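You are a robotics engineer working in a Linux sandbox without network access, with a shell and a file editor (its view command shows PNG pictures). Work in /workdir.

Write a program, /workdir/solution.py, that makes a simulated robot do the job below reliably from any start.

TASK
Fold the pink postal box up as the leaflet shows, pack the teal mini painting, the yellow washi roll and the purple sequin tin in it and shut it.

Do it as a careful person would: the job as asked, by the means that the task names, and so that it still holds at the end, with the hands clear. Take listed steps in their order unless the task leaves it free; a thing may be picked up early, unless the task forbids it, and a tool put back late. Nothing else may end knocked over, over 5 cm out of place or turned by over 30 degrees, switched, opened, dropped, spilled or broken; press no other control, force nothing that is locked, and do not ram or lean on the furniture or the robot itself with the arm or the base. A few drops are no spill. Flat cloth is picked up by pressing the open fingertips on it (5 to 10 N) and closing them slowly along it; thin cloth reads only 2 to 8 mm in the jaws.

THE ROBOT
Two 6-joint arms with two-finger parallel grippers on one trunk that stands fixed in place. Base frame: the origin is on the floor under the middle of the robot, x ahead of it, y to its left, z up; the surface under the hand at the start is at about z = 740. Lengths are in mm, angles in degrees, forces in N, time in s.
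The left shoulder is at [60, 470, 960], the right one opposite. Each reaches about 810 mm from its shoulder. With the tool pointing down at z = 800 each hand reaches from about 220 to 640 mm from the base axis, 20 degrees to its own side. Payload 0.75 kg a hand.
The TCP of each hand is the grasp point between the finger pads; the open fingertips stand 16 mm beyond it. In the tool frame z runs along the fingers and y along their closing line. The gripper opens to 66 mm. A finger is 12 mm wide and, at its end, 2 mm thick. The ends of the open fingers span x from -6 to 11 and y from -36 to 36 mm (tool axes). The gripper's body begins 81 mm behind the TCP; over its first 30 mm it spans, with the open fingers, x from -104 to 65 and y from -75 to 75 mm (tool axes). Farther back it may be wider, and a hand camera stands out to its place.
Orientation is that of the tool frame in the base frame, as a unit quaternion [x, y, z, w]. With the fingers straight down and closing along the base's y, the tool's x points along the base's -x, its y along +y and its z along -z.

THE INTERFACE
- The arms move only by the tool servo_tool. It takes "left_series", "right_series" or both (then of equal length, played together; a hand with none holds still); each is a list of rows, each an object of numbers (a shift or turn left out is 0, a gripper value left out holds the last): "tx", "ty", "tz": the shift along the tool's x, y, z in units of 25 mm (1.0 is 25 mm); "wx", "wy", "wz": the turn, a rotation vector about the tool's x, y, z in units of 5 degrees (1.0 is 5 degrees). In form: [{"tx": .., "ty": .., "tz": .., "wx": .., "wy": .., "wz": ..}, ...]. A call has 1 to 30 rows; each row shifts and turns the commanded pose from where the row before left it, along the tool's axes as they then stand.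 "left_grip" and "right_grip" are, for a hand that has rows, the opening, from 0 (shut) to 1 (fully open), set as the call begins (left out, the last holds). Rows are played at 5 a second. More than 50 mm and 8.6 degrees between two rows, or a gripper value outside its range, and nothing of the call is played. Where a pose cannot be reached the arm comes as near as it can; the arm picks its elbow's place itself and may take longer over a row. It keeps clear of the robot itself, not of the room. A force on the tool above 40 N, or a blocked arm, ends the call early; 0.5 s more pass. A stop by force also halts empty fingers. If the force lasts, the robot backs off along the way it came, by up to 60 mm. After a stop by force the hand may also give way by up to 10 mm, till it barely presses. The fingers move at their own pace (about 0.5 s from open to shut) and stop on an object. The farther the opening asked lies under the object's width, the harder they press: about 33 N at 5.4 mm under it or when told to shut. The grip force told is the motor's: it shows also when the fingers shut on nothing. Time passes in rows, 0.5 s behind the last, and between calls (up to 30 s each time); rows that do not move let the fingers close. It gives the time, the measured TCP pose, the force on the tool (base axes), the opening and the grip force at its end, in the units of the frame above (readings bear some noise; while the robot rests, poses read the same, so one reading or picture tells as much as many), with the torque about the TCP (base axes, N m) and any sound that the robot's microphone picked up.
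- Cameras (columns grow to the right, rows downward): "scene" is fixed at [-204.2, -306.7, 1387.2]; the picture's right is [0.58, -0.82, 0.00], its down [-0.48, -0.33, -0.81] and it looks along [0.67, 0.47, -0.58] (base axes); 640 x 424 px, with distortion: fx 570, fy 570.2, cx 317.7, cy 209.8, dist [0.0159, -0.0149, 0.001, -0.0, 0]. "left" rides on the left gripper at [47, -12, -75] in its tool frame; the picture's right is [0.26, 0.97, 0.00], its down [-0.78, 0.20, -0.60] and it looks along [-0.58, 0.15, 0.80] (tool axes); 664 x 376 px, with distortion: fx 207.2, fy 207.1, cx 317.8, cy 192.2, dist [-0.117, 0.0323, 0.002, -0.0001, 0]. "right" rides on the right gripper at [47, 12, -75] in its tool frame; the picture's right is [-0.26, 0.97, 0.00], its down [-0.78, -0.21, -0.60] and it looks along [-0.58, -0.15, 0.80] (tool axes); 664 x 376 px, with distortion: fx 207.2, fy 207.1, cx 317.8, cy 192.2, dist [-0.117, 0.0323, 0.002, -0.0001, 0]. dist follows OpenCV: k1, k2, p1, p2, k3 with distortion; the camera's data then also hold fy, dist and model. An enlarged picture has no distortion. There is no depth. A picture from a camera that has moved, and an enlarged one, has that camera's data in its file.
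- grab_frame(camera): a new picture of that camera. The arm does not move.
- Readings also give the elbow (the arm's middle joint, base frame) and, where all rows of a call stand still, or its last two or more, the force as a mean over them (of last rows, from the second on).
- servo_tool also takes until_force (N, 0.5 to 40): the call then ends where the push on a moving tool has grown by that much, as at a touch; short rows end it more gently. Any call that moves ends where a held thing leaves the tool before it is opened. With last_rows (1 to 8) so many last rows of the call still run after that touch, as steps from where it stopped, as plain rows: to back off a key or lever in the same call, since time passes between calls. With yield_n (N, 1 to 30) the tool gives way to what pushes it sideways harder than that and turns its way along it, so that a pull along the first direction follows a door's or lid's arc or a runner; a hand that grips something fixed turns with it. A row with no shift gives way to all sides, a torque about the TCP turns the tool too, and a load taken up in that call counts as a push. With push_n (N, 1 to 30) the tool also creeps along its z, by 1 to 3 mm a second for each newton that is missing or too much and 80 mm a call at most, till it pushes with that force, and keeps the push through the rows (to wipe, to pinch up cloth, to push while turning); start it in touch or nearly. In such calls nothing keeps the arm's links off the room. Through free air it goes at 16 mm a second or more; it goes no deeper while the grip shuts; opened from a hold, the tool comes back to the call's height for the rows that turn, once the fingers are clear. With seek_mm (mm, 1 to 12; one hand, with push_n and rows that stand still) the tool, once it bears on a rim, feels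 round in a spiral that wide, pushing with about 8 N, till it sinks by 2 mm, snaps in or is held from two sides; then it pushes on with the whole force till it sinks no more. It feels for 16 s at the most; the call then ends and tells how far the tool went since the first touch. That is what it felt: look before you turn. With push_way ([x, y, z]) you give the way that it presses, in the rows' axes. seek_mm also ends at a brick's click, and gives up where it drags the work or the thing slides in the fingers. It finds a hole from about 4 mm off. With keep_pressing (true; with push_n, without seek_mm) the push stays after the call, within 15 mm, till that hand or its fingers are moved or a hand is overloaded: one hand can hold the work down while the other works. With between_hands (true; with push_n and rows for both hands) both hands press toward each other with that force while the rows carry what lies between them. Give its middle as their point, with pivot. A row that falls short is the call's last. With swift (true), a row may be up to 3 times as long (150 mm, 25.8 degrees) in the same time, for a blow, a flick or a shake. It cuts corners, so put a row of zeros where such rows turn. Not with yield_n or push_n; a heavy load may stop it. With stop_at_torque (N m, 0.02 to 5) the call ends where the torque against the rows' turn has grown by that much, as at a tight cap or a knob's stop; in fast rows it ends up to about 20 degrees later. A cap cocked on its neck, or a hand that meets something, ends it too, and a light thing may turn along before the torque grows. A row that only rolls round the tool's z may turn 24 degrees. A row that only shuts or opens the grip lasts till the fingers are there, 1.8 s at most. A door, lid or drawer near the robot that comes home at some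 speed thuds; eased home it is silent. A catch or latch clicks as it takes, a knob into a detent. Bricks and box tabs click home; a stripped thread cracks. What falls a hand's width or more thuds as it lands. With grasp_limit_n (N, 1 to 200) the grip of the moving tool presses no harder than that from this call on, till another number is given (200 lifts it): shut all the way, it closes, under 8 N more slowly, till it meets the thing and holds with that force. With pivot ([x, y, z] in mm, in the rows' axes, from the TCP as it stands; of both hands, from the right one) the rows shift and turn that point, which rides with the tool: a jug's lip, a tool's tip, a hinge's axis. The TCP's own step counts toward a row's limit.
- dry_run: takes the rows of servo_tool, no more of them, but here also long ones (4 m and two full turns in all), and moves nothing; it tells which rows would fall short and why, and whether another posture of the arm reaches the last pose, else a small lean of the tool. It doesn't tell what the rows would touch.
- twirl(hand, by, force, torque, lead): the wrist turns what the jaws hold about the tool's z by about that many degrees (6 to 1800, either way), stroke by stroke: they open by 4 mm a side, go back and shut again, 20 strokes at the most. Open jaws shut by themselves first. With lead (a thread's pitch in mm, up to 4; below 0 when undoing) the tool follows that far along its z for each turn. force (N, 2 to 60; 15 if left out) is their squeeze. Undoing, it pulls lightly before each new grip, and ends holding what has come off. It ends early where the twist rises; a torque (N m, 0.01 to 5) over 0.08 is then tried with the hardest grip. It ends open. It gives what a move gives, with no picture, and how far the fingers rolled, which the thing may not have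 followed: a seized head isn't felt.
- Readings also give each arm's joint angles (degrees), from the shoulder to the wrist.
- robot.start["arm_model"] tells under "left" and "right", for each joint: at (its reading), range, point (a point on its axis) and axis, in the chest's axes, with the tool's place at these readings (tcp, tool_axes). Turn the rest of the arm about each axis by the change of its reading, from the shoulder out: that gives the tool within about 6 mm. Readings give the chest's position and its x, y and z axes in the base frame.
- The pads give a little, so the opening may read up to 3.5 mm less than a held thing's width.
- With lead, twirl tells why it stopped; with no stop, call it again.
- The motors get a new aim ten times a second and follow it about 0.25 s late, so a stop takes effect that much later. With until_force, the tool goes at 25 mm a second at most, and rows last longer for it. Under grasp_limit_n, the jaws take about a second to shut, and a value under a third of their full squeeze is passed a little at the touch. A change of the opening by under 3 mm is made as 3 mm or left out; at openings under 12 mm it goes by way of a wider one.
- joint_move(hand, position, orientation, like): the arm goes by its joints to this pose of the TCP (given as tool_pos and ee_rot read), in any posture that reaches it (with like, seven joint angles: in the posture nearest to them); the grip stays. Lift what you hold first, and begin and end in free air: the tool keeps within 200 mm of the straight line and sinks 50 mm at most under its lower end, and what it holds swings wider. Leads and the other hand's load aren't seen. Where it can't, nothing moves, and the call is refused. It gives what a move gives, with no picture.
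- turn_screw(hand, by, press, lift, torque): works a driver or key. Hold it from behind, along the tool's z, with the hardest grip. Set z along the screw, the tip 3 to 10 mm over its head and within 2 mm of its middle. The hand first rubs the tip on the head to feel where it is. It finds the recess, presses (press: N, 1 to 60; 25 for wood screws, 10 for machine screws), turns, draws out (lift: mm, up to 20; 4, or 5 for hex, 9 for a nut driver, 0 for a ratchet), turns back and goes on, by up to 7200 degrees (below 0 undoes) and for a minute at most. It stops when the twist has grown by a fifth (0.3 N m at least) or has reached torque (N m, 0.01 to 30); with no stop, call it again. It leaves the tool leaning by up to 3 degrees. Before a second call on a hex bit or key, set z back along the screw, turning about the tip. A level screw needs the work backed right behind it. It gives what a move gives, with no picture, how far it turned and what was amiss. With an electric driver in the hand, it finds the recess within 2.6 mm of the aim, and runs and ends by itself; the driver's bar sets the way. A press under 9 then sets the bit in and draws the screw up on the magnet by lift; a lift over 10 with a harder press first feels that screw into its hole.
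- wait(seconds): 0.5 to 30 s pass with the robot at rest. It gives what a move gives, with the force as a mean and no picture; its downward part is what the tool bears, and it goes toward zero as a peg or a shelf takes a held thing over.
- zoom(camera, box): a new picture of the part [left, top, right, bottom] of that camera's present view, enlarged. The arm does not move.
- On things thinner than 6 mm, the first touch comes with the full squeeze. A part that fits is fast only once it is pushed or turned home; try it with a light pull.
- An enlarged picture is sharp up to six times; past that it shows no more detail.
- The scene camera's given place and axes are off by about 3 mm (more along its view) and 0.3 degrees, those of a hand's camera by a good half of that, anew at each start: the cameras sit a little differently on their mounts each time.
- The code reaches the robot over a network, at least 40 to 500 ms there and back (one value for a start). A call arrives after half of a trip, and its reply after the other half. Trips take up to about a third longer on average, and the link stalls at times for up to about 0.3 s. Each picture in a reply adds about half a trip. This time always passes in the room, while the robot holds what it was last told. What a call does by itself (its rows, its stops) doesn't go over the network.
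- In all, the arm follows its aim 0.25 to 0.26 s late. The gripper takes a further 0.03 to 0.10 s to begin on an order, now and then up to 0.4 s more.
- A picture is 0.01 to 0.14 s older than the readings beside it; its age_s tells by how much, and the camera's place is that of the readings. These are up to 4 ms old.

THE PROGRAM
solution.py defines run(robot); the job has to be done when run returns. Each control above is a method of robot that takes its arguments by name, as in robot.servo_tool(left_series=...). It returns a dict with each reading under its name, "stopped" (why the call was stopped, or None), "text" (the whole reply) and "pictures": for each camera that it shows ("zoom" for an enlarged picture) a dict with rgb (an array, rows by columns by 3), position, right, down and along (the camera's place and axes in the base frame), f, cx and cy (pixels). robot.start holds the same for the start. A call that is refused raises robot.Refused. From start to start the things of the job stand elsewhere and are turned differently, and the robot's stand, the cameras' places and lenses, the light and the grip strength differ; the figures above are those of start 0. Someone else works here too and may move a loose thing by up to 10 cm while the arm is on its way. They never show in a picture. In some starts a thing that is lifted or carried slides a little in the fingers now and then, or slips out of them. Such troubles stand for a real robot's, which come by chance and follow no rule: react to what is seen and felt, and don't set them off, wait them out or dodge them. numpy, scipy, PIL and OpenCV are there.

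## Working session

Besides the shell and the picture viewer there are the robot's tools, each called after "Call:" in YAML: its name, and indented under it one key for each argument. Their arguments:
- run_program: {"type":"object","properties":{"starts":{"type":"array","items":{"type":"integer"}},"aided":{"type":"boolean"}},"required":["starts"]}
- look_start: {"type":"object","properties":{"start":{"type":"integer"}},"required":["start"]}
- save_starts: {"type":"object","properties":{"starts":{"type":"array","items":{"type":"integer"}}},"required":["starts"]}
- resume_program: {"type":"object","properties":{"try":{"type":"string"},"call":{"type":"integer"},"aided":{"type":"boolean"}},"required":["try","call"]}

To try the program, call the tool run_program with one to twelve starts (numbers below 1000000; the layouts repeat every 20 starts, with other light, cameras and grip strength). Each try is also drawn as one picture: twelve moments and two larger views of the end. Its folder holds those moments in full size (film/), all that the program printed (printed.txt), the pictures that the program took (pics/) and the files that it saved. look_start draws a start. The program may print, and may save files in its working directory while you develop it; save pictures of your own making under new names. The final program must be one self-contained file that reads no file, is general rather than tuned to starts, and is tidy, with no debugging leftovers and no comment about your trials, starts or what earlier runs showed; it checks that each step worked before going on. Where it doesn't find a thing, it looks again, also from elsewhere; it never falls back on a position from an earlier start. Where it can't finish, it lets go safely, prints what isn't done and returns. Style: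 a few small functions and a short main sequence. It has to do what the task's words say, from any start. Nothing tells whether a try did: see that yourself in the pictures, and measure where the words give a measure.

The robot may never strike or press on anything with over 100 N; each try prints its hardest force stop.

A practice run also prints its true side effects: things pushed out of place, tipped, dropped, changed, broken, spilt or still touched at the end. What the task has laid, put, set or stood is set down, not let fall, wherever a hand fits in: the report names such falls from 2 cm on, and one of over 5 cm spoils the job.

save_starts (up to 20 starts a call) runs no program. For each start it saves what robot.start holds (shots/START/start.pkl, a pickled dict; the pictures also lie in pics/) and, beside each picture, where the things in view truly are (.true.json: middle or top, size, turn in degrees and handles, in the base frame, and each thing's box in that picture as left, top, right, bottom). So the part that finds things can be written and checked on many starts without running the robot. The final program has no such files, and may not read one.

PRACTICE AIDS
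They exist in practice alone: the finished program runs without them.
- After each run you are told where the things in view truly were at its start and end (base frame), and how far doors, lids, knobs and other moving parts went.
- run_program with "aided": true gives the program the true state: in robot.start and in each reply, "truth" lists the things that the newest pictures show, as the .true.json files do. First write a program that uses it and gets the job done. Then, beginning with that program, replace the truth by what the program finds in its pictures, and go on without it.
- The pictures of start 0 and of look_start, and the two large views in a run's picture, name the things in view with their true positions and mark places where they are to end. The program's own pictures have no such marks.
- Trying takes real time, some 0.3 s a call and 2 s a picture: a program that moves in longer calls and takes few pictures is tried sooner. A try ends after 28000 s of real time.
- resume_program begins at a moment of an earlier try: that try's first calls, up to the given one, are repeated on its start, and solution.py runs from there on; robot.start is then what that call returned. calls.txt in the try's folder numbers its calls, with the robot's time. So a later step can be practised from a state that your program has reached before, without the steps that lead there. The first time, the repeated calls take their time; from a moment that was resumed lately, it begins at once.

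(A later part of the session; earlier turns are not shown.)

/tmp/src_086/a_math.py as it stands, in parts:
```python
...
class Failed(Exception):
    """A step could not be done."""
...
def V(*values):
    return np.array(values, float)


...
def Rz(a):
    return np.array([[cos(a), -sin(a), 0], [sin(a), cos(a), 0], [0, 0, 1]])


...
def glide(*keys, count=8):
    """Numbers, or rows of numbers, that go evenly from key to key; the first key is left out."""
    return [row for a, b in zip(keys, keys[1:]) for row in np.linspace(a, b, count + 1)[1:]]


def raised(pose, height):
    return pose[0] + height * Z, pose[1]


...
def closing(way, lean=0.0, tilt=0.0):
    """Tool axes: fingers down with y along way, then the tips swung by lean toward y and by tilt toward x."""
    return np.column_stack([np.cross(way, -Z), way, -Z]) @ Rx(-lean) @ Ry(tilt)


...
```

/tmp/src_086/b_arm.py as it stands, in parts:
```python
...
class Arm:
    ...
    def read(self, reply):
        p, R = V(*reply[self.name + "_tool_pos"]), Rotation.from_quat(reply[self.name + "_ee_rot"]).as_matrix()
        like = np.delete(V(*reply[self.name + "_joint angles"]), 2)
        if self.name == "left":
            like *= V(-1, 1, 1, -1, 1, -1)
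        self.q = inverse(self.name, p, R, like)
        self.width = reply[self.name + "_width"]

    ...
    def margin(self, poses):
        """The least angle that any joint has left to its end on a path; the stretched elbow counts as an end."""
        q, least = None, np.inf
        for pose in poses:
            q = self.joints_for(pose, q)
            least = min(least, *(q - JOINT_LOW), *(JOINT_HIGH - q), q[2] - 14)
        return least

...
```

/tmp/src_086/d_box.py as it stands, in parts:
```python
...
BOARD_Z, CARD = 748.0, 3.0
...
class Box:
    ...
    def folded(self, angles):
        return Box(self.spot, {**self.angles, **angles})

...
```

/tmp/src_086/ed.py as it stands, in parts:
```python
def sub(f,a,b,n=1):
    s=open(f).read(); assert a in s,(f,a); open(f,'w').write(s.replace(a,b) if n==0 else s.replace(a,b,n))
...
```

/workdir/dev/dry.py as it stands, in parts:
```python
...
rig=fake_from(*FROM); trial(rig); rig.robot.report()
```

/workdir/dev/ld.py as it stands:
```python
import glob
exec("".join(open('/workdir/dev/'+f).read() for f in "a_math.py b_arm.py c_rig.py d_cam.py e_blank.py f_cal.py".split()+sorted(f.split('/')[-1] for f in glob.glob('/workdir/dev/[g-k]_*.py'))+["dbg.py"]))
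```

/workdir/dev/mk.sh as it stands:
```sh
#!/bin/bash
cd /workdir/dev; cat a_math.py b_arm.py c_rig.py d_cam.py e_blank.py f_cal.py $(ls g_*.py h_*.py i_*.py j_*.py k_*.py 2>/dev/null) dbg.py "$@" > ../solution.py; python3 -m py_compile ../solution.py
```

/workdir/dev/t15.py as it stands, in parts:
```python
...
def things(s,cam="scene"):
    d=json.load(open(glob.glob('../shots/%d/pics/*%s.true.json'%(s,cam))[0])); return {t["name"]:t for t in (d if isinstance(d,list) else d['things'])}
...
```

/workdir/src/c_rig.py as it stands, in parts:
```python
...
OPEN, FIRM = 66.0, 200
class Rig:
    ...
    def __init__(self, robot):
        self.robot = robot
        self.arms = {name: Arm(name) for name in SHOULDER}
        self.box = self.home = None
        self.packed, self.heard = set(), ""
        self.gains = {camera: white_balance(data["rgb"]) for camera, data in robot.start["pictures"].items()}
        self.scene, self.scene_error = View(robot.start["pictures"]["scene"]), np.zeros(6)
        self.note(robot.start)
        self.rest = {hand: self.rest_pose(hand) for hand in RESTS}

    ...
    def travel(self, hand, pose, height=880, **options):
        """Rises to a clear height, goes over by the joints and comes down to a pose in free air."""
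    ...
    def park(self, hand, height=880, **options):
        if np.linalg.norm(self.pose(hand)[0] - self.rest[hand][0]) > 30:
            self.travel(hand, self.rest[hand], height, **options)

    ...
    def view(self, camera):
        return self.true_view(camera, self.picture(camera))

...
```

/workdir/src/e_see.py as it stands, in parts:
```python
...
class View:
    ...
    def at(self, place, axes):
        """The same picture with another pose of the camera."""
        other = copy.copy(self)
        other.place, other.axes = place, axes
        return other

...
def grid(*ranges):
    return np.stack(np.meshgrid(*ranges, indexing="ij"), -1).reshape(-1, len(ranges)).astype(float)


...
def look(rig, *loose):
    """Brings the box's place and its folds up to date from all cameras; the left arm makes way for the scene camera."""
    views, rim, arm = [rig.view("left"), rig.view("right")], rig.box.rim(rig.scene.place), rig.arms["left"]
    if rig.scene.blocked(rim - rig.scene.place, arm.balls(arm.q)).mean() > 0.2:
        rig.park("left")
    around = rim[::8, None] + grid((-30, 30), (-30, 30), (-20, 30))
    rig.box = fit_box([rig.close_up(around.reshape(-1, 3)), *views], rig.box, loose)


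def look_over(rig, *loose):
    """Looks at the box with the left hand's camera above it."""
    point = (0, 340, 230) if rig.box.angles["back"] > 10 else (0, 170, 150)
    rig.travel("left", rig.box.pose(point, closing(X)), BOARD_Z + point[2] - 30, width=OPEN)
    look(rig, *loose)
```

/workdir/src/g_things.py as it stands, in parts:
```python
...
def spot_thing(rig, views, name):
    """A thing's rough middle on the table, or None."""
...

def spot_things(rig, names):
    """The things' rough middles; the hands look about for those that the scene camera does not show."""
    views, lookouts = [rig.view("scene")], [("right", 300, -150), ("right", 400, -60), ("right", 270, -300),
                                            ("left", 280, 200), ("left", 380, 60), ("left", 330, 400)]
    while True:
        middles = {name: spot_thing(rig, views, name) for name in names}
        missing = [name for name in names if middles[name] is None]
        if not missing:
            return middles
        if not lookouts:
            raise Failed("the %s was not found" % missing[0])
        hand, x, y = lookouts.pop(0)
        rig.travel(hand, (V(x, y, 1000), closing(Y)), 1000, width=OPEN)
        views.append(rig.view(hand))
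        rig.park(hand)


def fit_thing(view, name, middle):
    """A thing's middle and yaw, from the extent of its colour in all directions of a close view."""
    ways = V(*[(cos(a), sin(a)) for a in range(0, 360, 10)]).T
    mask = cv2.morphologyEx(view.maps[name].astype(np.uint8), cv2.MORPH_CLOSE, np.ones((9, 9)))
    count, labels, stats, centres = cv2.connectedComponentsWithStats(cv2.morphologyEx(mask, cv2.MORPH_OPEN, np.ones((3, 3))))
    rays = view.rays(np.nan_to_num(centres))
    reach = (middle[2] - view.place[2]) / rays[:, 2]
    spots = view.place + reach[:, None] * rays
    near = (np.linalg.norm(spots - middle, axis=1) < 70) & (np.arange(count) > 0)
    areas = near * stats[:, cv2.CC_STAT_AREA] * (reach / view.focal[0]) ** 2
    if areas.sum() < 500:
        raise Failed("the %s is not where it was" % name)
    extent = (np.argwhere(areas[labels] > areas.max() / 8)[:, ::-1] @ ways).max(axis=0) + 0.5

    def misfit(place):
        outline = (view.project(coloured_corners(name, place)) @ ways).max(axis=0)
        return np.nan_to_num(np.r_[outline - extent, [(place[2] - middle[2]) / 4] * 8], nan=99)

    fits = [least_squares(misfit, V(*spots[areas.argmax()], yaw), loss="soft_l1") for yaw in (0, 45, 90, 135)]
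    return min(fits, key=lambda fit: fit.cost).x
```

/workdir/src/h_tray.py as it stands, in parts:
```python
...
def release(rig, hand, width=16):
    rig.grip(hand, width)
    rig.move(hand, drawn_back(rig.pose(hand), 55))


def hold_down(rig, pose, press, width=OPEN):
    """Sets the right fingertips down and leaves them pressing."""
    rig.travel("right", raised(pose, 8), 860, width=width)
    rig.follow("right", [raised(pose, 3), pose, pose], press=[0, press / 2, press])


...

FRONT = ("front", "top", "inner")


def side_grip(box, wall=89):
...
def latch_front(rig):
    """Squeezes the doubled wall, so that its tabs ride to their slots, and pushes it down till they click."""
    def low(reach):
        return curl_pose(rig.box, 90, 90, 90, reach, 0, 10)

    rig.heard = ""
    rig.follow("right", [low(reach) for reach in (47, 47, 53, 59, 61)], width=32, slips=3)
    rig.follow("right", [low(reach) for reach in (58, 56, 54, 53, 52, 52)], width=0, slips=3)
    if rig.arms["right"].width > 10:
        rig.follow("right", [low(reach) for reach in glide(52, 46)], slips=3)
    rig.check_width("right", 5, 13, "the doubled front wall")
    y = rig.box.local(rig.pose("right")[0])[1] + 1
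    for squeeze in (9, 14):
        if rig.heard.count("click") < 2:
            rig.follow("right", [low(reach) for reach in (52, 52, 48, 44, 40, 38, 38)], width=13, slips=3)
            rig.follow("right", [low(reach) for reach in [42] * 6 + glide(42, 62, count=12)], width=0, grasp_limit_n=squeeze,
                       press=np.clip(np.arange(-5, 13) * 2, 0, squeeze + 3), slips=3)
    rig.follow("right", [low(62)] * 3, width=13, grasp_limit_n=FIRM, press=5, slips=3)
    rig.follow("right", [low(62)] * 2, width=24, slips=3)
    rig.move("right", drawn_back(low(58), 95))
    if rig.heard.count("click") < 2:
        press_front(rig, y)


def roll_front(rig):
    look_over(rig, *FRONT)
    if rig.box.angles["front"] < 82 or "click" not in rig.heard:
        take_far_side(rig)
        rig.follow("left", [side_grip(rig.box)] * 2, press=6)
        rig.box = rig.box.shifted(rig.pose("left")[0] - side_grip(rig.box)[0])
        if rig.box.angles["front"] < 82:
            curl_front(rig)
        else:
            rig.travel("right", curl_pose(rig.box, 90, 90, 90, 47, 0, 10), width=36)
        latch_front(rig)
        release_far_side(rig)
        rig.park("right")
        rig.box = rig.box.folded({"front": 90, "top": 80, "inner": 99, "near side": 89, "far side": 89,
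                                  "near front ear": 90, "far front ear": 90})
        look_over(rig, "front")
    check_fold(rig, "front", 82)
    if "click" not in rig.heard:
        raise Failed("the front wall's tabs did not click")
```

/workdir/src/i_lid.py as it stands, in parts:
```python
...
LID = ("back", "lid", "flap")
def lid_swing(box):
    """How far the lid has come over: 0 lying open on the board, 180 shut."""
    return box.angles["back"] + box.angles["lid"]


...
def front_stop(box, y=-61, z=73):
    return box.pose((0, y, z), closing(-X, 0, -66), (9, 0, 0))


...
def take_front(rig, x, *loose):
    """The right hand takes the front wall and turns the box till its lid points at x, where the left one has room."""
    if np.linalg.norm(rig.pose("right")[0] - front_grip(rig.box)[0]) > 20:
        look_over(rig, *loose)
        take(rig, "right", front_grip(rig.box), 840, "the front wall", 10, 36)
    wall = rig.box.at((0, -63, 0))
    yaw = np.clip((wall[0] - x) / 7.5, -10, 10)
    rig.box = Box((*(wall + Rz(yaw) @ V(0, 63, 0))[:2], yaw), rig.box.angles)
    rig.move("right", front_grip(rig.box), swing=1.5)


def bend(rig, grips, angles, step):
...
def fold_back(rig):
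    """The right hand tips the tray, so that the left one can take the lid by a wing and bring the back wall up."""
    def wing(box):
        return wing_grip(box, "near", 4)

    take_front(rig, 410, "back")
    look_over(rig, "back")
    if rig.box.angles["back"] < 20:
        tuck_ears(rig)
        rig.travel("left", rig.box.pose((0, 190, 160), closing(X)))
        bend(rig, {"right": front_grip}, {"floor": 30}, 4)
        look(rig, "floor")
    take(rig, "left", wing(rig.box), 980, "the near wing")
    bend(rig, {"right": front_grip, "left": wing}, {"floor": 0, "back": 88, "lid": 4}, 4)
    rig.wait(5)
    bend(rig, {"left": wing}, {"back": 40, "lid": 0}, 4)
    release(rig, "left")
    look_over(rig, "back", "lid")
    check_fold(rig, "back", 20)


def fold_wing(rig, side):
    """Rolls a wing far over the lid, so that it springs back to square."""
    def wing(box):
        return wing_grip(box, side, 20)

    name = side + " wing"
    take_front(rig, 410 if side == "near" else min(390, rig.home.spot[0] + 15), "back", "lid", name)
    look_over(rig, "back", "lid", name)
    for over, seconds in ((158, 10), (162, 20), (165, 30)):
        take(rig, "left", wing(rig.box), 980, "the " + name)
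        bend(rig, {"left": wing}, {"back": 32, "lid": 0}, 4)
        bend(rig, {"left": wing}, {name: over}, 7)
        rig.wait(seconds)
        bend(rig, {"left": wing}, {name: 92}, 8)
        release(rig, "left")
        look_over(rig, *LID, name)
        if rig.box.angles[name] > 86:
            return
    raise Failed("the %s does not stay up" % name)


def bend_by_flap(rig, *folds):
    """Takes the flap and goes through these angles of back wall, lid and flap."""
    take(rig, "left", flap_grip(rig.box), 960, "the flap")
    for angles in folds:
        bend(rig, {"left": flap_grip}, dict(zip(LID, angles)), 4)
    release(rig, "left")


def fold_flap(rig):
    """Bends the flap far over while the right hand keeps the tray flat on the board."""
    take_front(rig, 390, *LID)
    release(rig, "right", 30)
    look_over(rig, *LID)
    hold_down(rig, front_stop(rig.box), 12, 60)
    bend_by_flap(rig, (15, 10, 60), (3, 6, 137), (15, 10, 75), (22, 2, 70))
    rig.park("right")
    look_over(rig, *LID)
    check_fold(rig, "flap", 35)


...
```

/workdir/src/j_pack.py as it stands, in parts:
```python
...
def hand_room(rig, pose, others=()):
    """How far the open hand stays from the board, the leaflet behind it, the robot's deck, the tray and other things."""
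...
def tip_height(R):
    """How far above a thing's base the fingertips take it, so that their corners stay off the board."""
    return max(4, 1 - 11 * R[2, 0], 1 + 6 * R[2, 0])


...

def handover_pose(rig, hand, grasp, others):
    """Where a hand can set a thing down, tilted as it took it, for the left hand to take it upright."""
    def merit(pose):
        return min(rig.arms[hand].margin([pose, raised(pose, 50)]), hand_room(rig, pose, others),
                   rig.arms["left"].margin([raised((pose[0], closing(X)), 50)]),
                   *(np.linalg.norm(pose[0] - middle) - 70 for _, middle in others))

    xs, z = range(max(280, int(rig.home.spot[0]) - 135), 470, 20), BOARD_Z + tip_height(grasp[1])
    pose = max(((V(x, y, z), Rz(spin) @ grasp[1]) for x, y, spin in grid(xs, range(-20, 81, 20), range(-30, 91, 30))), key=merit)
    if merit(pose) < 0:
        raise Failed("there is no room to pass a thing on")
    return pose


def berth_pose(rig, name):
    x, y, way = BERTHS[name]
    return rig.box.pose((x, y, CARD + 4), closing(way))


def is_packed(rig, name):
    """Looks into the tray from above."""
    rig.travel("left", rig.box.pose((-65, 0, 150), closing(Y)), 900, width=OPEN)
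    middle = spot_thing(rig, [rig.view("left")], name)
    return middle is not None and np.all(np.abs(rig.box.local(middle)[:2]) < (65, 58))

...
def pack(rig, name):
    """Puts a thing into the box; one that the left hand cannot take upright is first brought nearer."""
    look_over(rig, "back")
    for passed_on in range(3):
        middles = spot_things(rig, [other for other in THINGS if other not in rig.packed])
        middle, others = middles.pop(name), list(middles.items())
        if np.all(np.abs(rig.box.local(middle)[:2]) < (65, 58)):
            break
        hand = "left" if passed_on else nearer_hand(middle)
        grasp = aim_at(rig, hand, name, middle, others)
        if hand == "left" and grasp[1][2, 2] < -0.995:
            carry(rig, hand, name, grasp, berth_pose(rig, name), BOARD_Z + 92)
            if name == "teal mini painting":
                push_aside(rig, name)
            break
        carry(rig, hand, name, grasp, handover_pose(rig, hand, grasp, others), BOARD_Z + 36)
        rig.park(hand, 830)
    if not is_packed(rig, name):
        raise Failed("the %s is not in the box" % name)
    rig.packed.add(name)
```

```bash
cd /workdir/src && ALL=1 NOITEM=1 ./lg 094_start1016 14 12; for r in ../runs/094_*; do echo -n "${r##*_} "; awk '/^STEP 11/{f=1} /^STEP 15/{f=0} /^STEP 19/{f=1} f&&/^STEP/{printf "|%s ", $2} f&&/LOOK/{match($0,/B=[^ ]*/); printf "%s ", substr($0,RSTART+2,RLENGTH-2)}' $r/log.txt; echo; done; ALL=1 NOITEM=1 ./lg 094_start1032 19 32; ALL=1 NOITEM=1 ./lg 094_start1026 10 40 | tail -26;  ALL=1 NOITEM=1 ./lg 094_start1030 10 28 | tail -12
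```

```text
STEP 14 fold_flap call 329 clock 913.7
[330] take_front:1252 R w8.2 f12,18,-5 | box=423,87,760,5,9
[331] fold_flap:1324 R w30.4 f13,21,-5 | box=424,89,749,5,0 B=15
[332] fold_flap:1324 R w30.4 f13,18,-4 | box=419,70,758,2,8 B=16
[336]   LOOK [417.2  69.1   1.8] err [0.4 0.8 0. ] T=78(-6) B=18(+0) L=-2(-1) fl=-23(-1) efn=84(-5) eff=84(-6)
[337] fold_flap:1326 R w60.4 f15,11,-9
[338] fold_flap:1326 R w60.4 f-2,-2,5 e3,3,4
[339] fold_flap:1326 R w60.4 f0,-1,20
[340] bend_by_flap:1315 L w66.0 f-0,3,10 e2,4,42 |  STOP 28 force
FAILED [340] step 14 fold_flap:1750/fold_flap:1327/bend_by_flap:1315/take:880/travel:374 STOP 28 force
[357]   LOOK [416.8  68.3   1.7] err [-0.2 -1.1 -0.1] T=77(-6) B=18(+1) L=-4(-2) fl=-21(+2) efn=85(-5) eff=84(-5)
[358] take_front:1248 R w36.0 f-8,-12,2 e-2,-3,-3
start1008 |11 1(+1) 3(+0)  39(+3) |12 40(+4) 34(+6) |13 37(+9) 35(+12) |14 29(+0) 20(+0) |19 15(-1)  
start1013 |11 1(+1) 5(+2)  39(+3) |12 40(+5) 35(+6) |13 39(+10) 34(+11) |14 27(-0) 19(-1) |19 16(-1)  
start1016 |11 2(+2) 10(+13) 5(+8) 45(+11) |12 47(+14) 36(+18) |13 29(+11) 34(+16) |14 18(+0) 18(+1) 18(-1) 20(+1) 18(-1) 
start1018 |11 1(+1) 1(+2)  38(+1) |12 39(+2) 36(+5) |13 40(+10) 35(+13) |14 28(+1) 16(+0) 
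start1022 |11 1(+1) 0(+2)  37(+1) |12 37(+1) 31(+0) |13 32(+1) 30(+1) |14 30(+1) 31(-0) 31(-0) 28(-3) 37(+7) 
start1024 |11 1(+1) 5(+2)  40(+1) |12 42(+3) 35(-4) |13 41(+3) 36(-3) |14 24(+0) 18(-1) |19 16(-0)  
start1026 |11 2(+2) 1(+2)  37(+0) |12 37(+0) 33(+1) |13 33(+1) 32(+1) |14 33(+2) 21(+1) |19 18(+1)  
start1030 |11 1(+1) 2(+4)  37(+1) |12 39(+3) 34(+3) |13 36(+5) 37(+9) |14 33(+1) 18(-1) |19 17(+1)  
start1032 |11 1(+1) 1(+2)  37(-0) |12 37(-0) 33(+0) |13 33(+0) 31(+1) |14 31(+0) 32(-0) 33(+0) 11(-0) |19 11(-0) 94(+5) 
start1035 |11 0(+0) 0(+0)  37(-0) |12 38(+1) 33(+0) |13 35(+2) 32(+1) |14 29(-1) 19(-1) |19 17(+0)  
start1037 |11 1(+1) 1(+1)  37(-1) |12 35(-2) 34(-0) |13 35(+0) 31(-0) |14 32(+1) 11(+0) |19 10(-0)  
start1039 |11 -0(-0) -1(-1)  35(-3) |12 34(-3) 29(-3) |13 28(-6) 27(-5) |14 27(-4) 16(-1) |19 16(-1)  
STEP 19 shut_lid call 526 clock 1410.1
[530] look:710 L w65.9 f1,-2,-6
[531]   LOOK [400.9 153.6   0.1] err [-0.3  0.6 -0. ] B=11(-0) L=-1(+0) fl=68(-4) eff=84(-6)
[532] swing_lid:1373 R w60.2 f-12,-10,3
[533] swing_lid:1373 R w60.2 f-11,-12,6
[534] swing_lid:1373 R w60.2 f10,8,17 | box=402,158,749,0,0 T=83
[535] tuck_ears:1267 L w49.9 f1,-1,5
[536] tuck_ears:1268 L w49.9 f-2,-1,-8
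[537] raise_lid:1355 L w0.0 f-5,-2,6
[538] push_lid:1340 L w0.0 f-8,5,4 | B=90 L=7
[539] raise_lid:1358
[540] push_lid:1340 L w0.0 f-7,6,2 e3,1,-0 | I=95 L=46
[541] push_lid:1340 L w65.9 f-9,10,-1 | L=48
[542] push_lid:1340 L w60.2 f-9,10,0 | fl=78
[543] push_lid:1340 L w50.9 f-0,2,6 | L=71 fl=104
[544] swing_lid:1381 R w60.2 f12,11,-9 e1,-2,-7 | B=88
[545] push_lid:1340 L w65.9 f-8,9,5 e3,-1,3 | B=90 L=91 fl=89
[546] swing_lid:1384 R w60.2 f1,1,-8
[547] swing_lid:1384 R w60.2 f2,1,-7
[551]   LOOK [400.4 149.7   0.4] err [-1.  -4.   0.2] T=77(-7) B=94(+5) L=85(-6) eff=84(-6) ebf=95(+5)
DONE
STEP 10 roll_front call 224 clock 580.8
[229]   LOOK [393.   67.1  -0.7] err [ 0.4 -0.5  0. ] F=45(+1) T=-6(-7) I=8(+7)
[230] take_far_side:1047 L w31.4 f-15,7,1
[231] take_far_side:1047 L w31.4 f4,-2,4
[232] take_far_side:1047 L w31.4 f-14,9,3
[233] take_far_side:1047 L w1.9 f-14,10,3
[234] roll_front:1195 L w1.9 f14,-7,14
[235] curl_front:1149 R w65.9 f2,0,4
[236] curl_front:1150 R w65.9 f-9,-6,6
[237] curl_front:1151 R w65.9 f-10,-8,7 | F=86 T=88 I=11
[238] curl_front:1151 R w65.9 f-9,-12,6 e3,2,7 | efn=93 eff=98 F=90 I=13
[239] curl_front:1153 R w55.5 f0,0,1 e3,2,5 | efn=91 T=85 I=24 STOP 3 held
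[240] curl_front:1153 L w1.9 f-1,3,14 R w55.9 f2,-1,8 e3,2,5
[241] curl_front:1153 R w44.0 f-9,-12,5 e2,1,4 | box=399,70,749,-1,0 eff=91 T=96 I=34
[242] curl_front:1153 R w31.8 f5,8,1 e2,2,5 | I=51 STOP 3 held
[243] curl_front:1153 L w1.9 f0,2,14 R w31.4 f-8,-12,5 e2,2,5
[244] curl_front:1153 R w22.2 f-8,-14,6 e1,4,7 | I=64
[245] curl_front:1153 R w21.1 f-5,-7,6 e1,8,10 | I=66
[246] latch_front:1173 R w32.9 f-2,0,9 e-0,7,10
[247] latch_front:1174 R w8.1 f4,9,-0 | T=70 I=110
[248] latch_front:1181 R w13.3 f-1,-1,-8 e-4,-0,-8 | box=399,69,751,0,1
[249] latch_front:1182 R w8.9 f-8,-5,33 e-3,2,13 | box=398,69,749,0,0 T=80 I=101 heard: click, click
[250] latch_front:1184 R w12.6 f-0,-0,2 e-4,-1,-4 |  STOP 2 force
FAILED [250] step 10 roll_front:1201/latch_front:1184 STOP 2 force
[268]   LOOK [393.6  65.1  -0.1] err [ 0.1 -1.   0.2] F=90(-0) T=25(-56) I=59(-39)
[252] curl_front:1153 R w32.7 f-6,-10,0 e3,4,9 | I=47 STOP 3 held
[253] curl_front:1153 L w1.7 f17,-11,15 e4,-3,6 R w32.7 f-8,-15,5 e2,3,6 | I=50
[254] curl_front:1153 R w20.5 f-7,-12,-1 e1,4,8 | box=399,99,749,-1,0 efn=90 I=65 STOP 3 held
[255] curl_front:1153 L w2.0 f17,-9,13 e4,-2,6 R w20.5 f-11,-20,7 e1,4,8
[256] curl_front:1153 R w20.1 f-6,-12,5 e1,9,10
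[257] latch_front:1173 R w33.0 f-1,2,10 e0,8,11
[258] latch_front:1174 R w8.2 f7,12,-3 e1,2,4 | box=398,97,749,0,0 T=70 I=110
[259] latch_front:1181 R w13.5 f3,7,-9 e-3,0,-9
[260] latch_front:1182 R w8.6 f-7,-12,1 e-3,2,13 | T=80 I=100 heard: click, click STOP 18 force
FAILED [260] step 10 roll_front:1201/latch_front:1182 STOP 18 force
[277] look:710 L w66.0 f2,0,-7
[278]   LOOK [397.3  95.5   0.8] err [0.  0.8 0.1] F=87(-3) T=62(-18) I=29(-70)
```

View /workdir/runs/094_start1018/sheet.png

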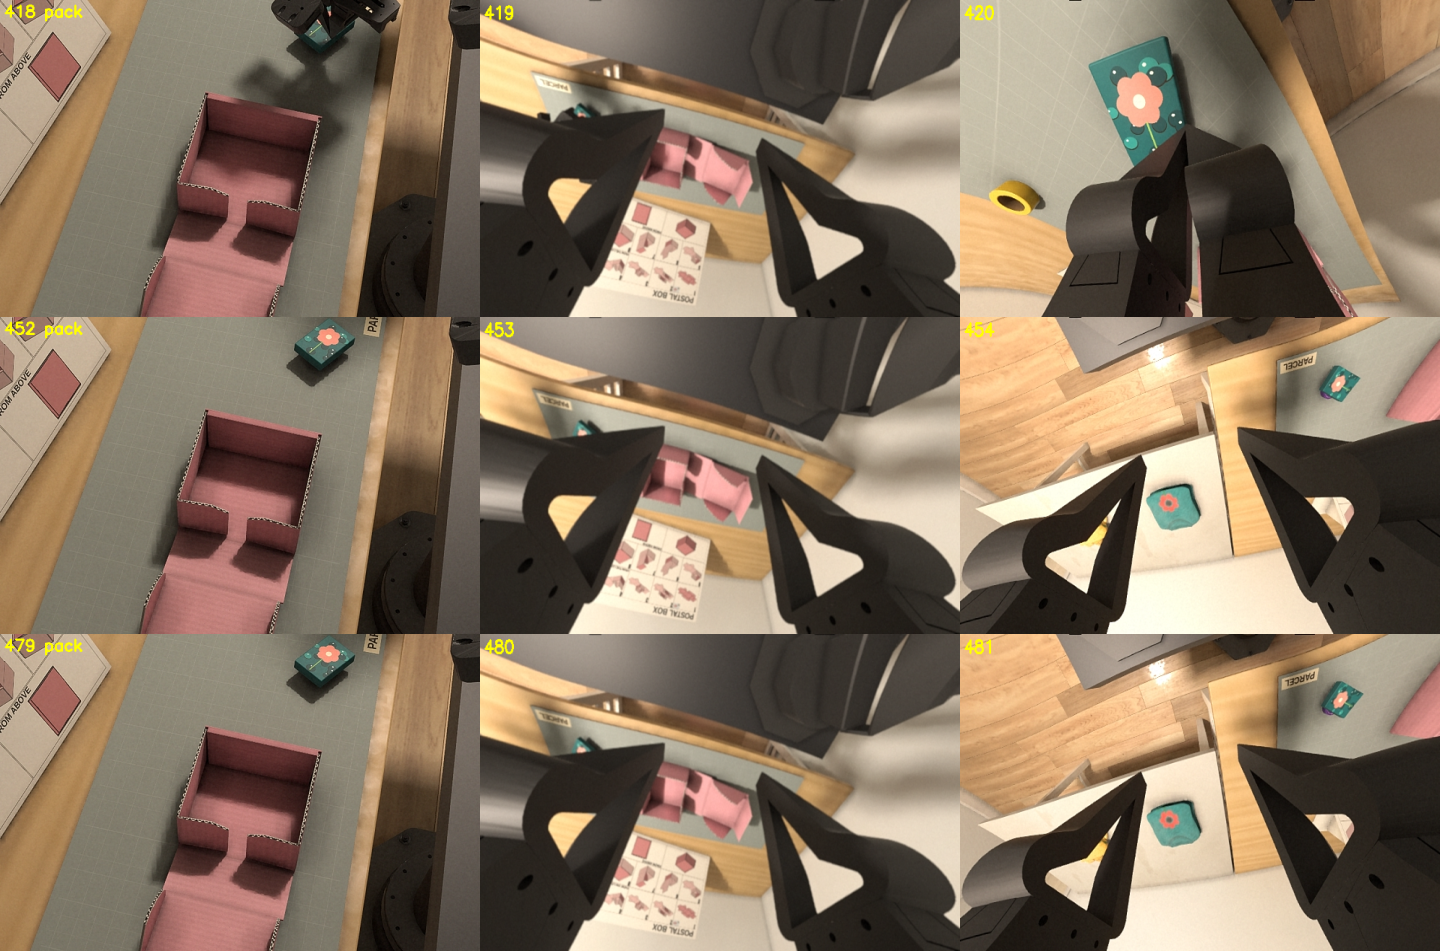

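```bash
cd /workdir/src && python3 - <<'E'
exec(open('ed.py').read())
sub('c_rig.py','self.packed, self.heard = set(), ""','self.locked, self.packed, self.heard = {}, set(), ""')
sub('e_see.py','rig.box, loose)\n\n\ndef look_over','rig.box, loose).folded(rig.locked)\n\n\ndef look_over')
sub('h_tray.py','''FRONT = ("front", "top", "inner")
''','''FRONT = ("front", "top", "inner")
LATCHED = {"front": 89.6, "top": 81, "inner": 98, "near side": 89, "far side": 89, "near front ear": 90, "far front ear": 90}
''')
sub('h_tray.py','''        rig.box = rig.box.folded({"front": 90, "top": 80, "inner": 99, "near side": 89, "far side": 89,
                                  "near front ear": 90, "far front ear": 90})
''','''        rig.box = rig.box.folded(LATCHED)
''')
sub('h_tray.py','''        raise Failed("the front wall's tabs did not click")
''','''        raise Failed("the front wall's tabs did not click")
    rig.box, rig.locked = rig.box.folded(LATCHED), LATCHED
''')
sub('h_tray.py','for squeeze in (9, 14):','for squeeze, deepest in ((9, 57), (9, 62), (14, 62)):')
sub('h_tray.py','''[42] * 6 + glide(42, 62, count=12)], width=0, grasp_limit_n=squeeze,
                       press=np.clip''','''[42] * 6 + glide(42, deepest, count=12)], width=0,
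                       grasp_limit_n=squeeze, press=np.clip''')
sub('h_tray.py','''[low(62)] * 3, width=13''','''[low(56)] * 3, width=13''')
sub('h_tray.py','''[low(62)] * 2, width=24''','''[low(60)] * 2, width=24''')
sub('i_lid.py','''    """Bends the flap far over while the right hand keeps the tray flat on the board."""
    take_front(rig, 390, *LID)
    release(rig, "right", 30)
    look_over(rig, *LID)
    hold_down(rig, front_stop(rig.box), 12, 60)
    bend_by_flap(rig, (15, 10, 60), (3, 6, 137), (15, 10, 75), (22, 2, 70))
''','''    take_front(rig, 390, *LID)
    bend_by_flap(rig, (15, 10, 60), (3, 6, 137), (15, 10, 75), (22, 2, 70))
    release(rig, "right", 30)
''')
sub('i_lid.py','''    """Takes the flap and goes through these angles of back wall, lid and flap."""
''','''    """Takes the flap, steeply enough to stay off the board, and goes through these angles of back wall, lid and flap."""
    rig.box = rig.box.folded({"flap": max(rig.box.angles["flap"], 30 - 2 * lid_swing(rig.box))})
''')
sub('i_lid.py','''swing=1.5)
''','''swing=1.5)
    look_over(rig, *loose)
''')
sub('i_lid.py','''    take_front(rig, 410, "back")
    look_over(rig, "back")
''','''    take_front(rig, 410, "back")
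''')
sub('i_lid.py','''"back", "lid", name)
    look_over(rig, "back", "lid", name)
    for over''','''"back", "lid", name)
    for over''')
s=open('g_things.py').read()
a=s.index('def spot_things'); b=s.index('def fit_thing')
s=s[:a]+'''def spot_things(rig, names):
    """The rough middles of those things that are found; the hands look about for any that the scene camera misses."""
    views, lookouts = [rig.view("scene")], [("right", 300, -150), ("right", 400, -60), ("right", 270, -300),
                                            ("left", 280, 200), ("left", 380, 60), ("left", 330, 400)]
    while True:
        middles = {name: middle for name in names for middle in [spot_thing(rig, views, name)] if middle is not None}
        if len(middles) == len(names) or not lookouts:
            return middles
        hand, x, y = lookouts.pop(0)
        rig.travel(hand, (V(x, y, 1000), closing(Y)), 1000, width=OPEN)
        views.append(rig.view(hand))
        rig.park(hand)


'''+s[b:]
open('g_things.py','w').write(s)
sub('j_pack.py','''        middle, others = middles.pop''','''        if name not in middles:
            raise Failed("the %s was not found" % name)
        middle, others = middles.pop''')
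s=open('j_pack.py').read()
a=s.index('def handover_pose'); b=s.index('def berth_pose')
s=s[:a]+'''def handover_pose(rig, hand, grasp, others):
    """Where a hand can set a thing down, tilted as it took it, for the left hand to take it upright.

    A place is preferred where the way to it and on to the box does not lead over other things.
    """
    def gap(points):
        return min([200] + [np.linalg.norm(points - middle, axis=-1).min() for _, middle in others])

    def room(pose):
        return min(rig.arms[hand].margin([pose, raised(pose, 50)]), hand_room(rig, pose, others),
                   rig.arms["left"].margin([raised((pose[0], closing(X)), 50)]), gap(pose[0]) - 70)

    def merit(pose):
        way = V(*glide(grasp[0], pose[0], rig.box.at((0, 0, 0)), count=20))
        return min(room(pose), 12), room(pose) + min(gap(way), 60)

    xs, z = range(max(280, int(rig.home.spot[0]) - 135), 470, 20), BOARD_Z + tip_height(grasp[1])
    pose = max(((V(x, y, z), Rz(spin) @ grasp[1]) for x, y, spin in grid(xs, range(-20, 81, 20), range(-30, 91, 30))), key=merit)
    if room(pose) < 0:
        raise Failed("there is no room to pass a thing on")
    return pose


'''+s[b:]
open('j_pack.py','w').write(s)
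E
bash dryall.sh | sed 's/rest.*roll/roll/; s/lift_side[^;]*;//g; s/lift_front[^;|]*//g; s/L[typ] t0\/0>[0-9]*,[12][0-9][0-9]//g' | tr -s ' ;' | paste - -
```

```text
0 [420. 243. 0.] roll [420. 65.] Rt t0/0>285,60 Rp t0/0>285,-20 	 ; | t 976
1 [405. 175. 0.] roll [390. 65.] Rt t4/-2>300,0 Ry t0/0>280,-20 Rp t20/0>320,20 	 ; | t 995
2 [464. 196. 0.] roll [395. 65.] Rt t12/-11>409,20 Ly t36/2>349,20 Rp t0/0>329,-20 	 | t 1018
3 [406. 126. -1.] roll [395. 65.] Rt t0/0>280,-20 Ry t0/0>280,-20 Rp t0/0>280,-20 	 ; | t 1009
4 [457. 131. 0.] roll [395. 65.] Rt t0/0>322,-20 Ry t16/2>322,20 Rp t0/0>322,-20 	 | t 994
5 [455. 266. -1.] roll [370. 125.] Rt t0/0>320,60 Rp t0/0>320,-20 	 ; set_down:76 right j2 -2; set_down:78 right j2 -3; set_down:80 right j2 -2 | t 975
6 [456. 88. 0.] roll [395. 65.] Rt t0/0>321,0 Ry t12/-1>321,0 Rp t0/0>321,-20 	 | t 1016
7 [407. 137. -1.] roll [395. 65.] Rt t0/0>280,-20 Ry t0/0>280,-20 Rp t0/0>280,-20 	 ; | t 997
8 [405. 254. 0.] roll [395. 65.] Rt t0/0>280,-20 Ry t0/0>280,-20 Rp t0/0>280,-20 	 ; | t 999
9 [360. 220. -1.] roll [395. 65.] Rt t0/0>280,-20 Ry t0/0>280,-20 Rp t0/0>280,-20 	 ; | t 1005
10 [358. 238. 2.] roll [395. 110.] Rt t0/0>320,0 Ry t0/0>280,-20 Rp t0/0>280,-20 	 ; | t 1012
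11 [357. 182. 0.] roll [395. 65.] Rt t0/0>320,-20 Ry t0/0>280,-20 Rp t0/0>280,-20 	 ; | t 1016
12 [413. 68. -1.] roll [395. 65.] Rt t0/0>280,-20 Ry t0/0>280,-20 Rp t0/0>280,-20 	 ; ; carry:86 right leaflet -6 | t 996
13 [404. 235. 1.] roll [395. 100.] Rt t0/0>280,-20 Ly t8/0>300,40 Rp t0/0>280,-20 	 ; | t 1009
14 [399. 179. 0.] roll [395. 65.] Rt t0/0>280,-20 Ry t0/0>280,-20 Rp t12/1>300,0 	 ; | t 998
15 [420. 93. 0.] roll [395. 65.] Rt t0/0>345,0 Ry t0/0>285,-20 Rp t0/0>285,-20 	 ; | t 1007
16 [406. 261. 0.] roll [420. 95.] Rt t20/-1>360,0 Rp t0/0>280,-20 	 ; | t 1001
17 [350. 184. 0.] roll [395. 65.] Rt t0/0>320,0 Ry t0/0>300,0 Rp t0/0>280,-20 	 ; | t 1005
18 [453. 237. 1.] roll [395. 80.] Rt t0/0>318,40 Ry t12/1>338,60 Rp t0/0>318,-20 	 | t 996
19 [370. 293. 0.] roll [370. 75.] Rt t4/-4>320,0 Ly t16/0>320,20 	 look_over:183 left pitch -8; raise_side:94 left pitch -1; ; | t 976
```

```bash
cd /workdir/src && ls -la && cat mk.sh && wc -l [a-m]_*.py
```

```text
total 188
drwxr-xr-x 2 agent agent  4096 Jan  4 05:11 .
drwxr-xr-x 9 agent agent  4096 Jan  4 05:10 ..
-rw-r--r-- 1 agent agent  4872 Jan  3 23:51 a_math.py
-rw-r--r-- 1 agent agent  7499 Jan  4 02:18 b_arm.py
-rw-r--r-- 1 agent agent  6582 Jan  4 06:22 c_rig.py
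-rw-r--r-- 1 agent agent  6172 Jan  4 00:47 d_box.py
-rw-r--r-- 1 agent agent 10466 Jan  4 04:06 dbg.py
-rw-r--r-- 1 agent agent  1840 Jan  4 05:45 dry.py
-rw-r--r-- 1 agent agent   154 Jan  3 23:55 dryall.sh
-rw-r--r-- 1 agent agent  9909 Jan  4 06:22 e_see.py
-rw-r--r-- 1 agent agent   251 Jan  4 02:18 ed.py
-rw-r--r-- 1 agent agent  4192 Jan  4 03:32 f_cal.py
-rw-r--r-- 1 agent agent  3311 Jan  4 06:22 g_things.py
-rw-r--r-- 1 agent agent 15503 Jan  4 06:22 h_tray.py
-rw-r--r-- 1 agent agent   710 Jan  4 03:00 hist.py
-rw-r--r-- 1 agent agent  7031 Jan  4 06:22 i_lid.py
-rw-r--r-- 1 agent agent   498 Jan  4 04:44 inbox.py
-rw-r--r-- 1 agent agent  7887 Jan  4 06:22 j_pack.py
-rw-r--r-- 1 agent agent   959 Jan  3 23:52 ld.py
-rwxr-xr-x 1 agent agent   460 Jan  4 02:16 lg
-rw-r--r-- 1 agent agent  1759 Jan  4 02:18 m_main.py
-rwxr-xr-x 1 agent agent   243 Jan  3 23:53 mk.sh
-rw-r--r-- 1 agent agent   540 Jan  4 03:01 moved.py
-rw-r--r-- 1 agent agent  1397 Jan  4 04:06 reg.py
-rw-r--r-- 1 agent agent   929 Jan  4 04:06 relook.py
-rw-r--r-- 1 agent agent  1145 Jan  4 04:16 t1.py
-rw-r--r-- 1 agent agent   774 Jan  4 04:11 t2.py
-rw-r--r-- 1 agent agent  1762 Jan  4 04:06 t3.py
-rw-r--r-- 1 agent agent   851 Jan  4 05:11 t4.py
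-rw-r--r-- 1 agent agent  1707 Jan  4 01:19 x1.py
-rw-r--r-- 1 agent agent   935 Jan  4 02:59 x2.py
-rw-r--r-- 1 agent agent  4454 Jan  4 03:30 zfake.py
#!/bin/bash
# mk.sh final | mk.sh 'settings'
cd /workdir/src
if [ "$1" = final ]; then cat [a-m]_*.py > ../solution.py; else (cat [a-m]_*.py dbg.py; echo "$1"; [ -n "$2" ] && cat "$2") > ../solution.py; fi
python3 -m py_compile ../solution.py
  144 a_math.py
  140 b_arm.py
  125 c_rig.py
  126 d_box.py
  184 e_see.py
   83 f_cal.py
   63 g_things.py
  342 h_tray.py
  181 i_lid.py
  168 j_pack.py
   46 m_main.py
 1602 total
```

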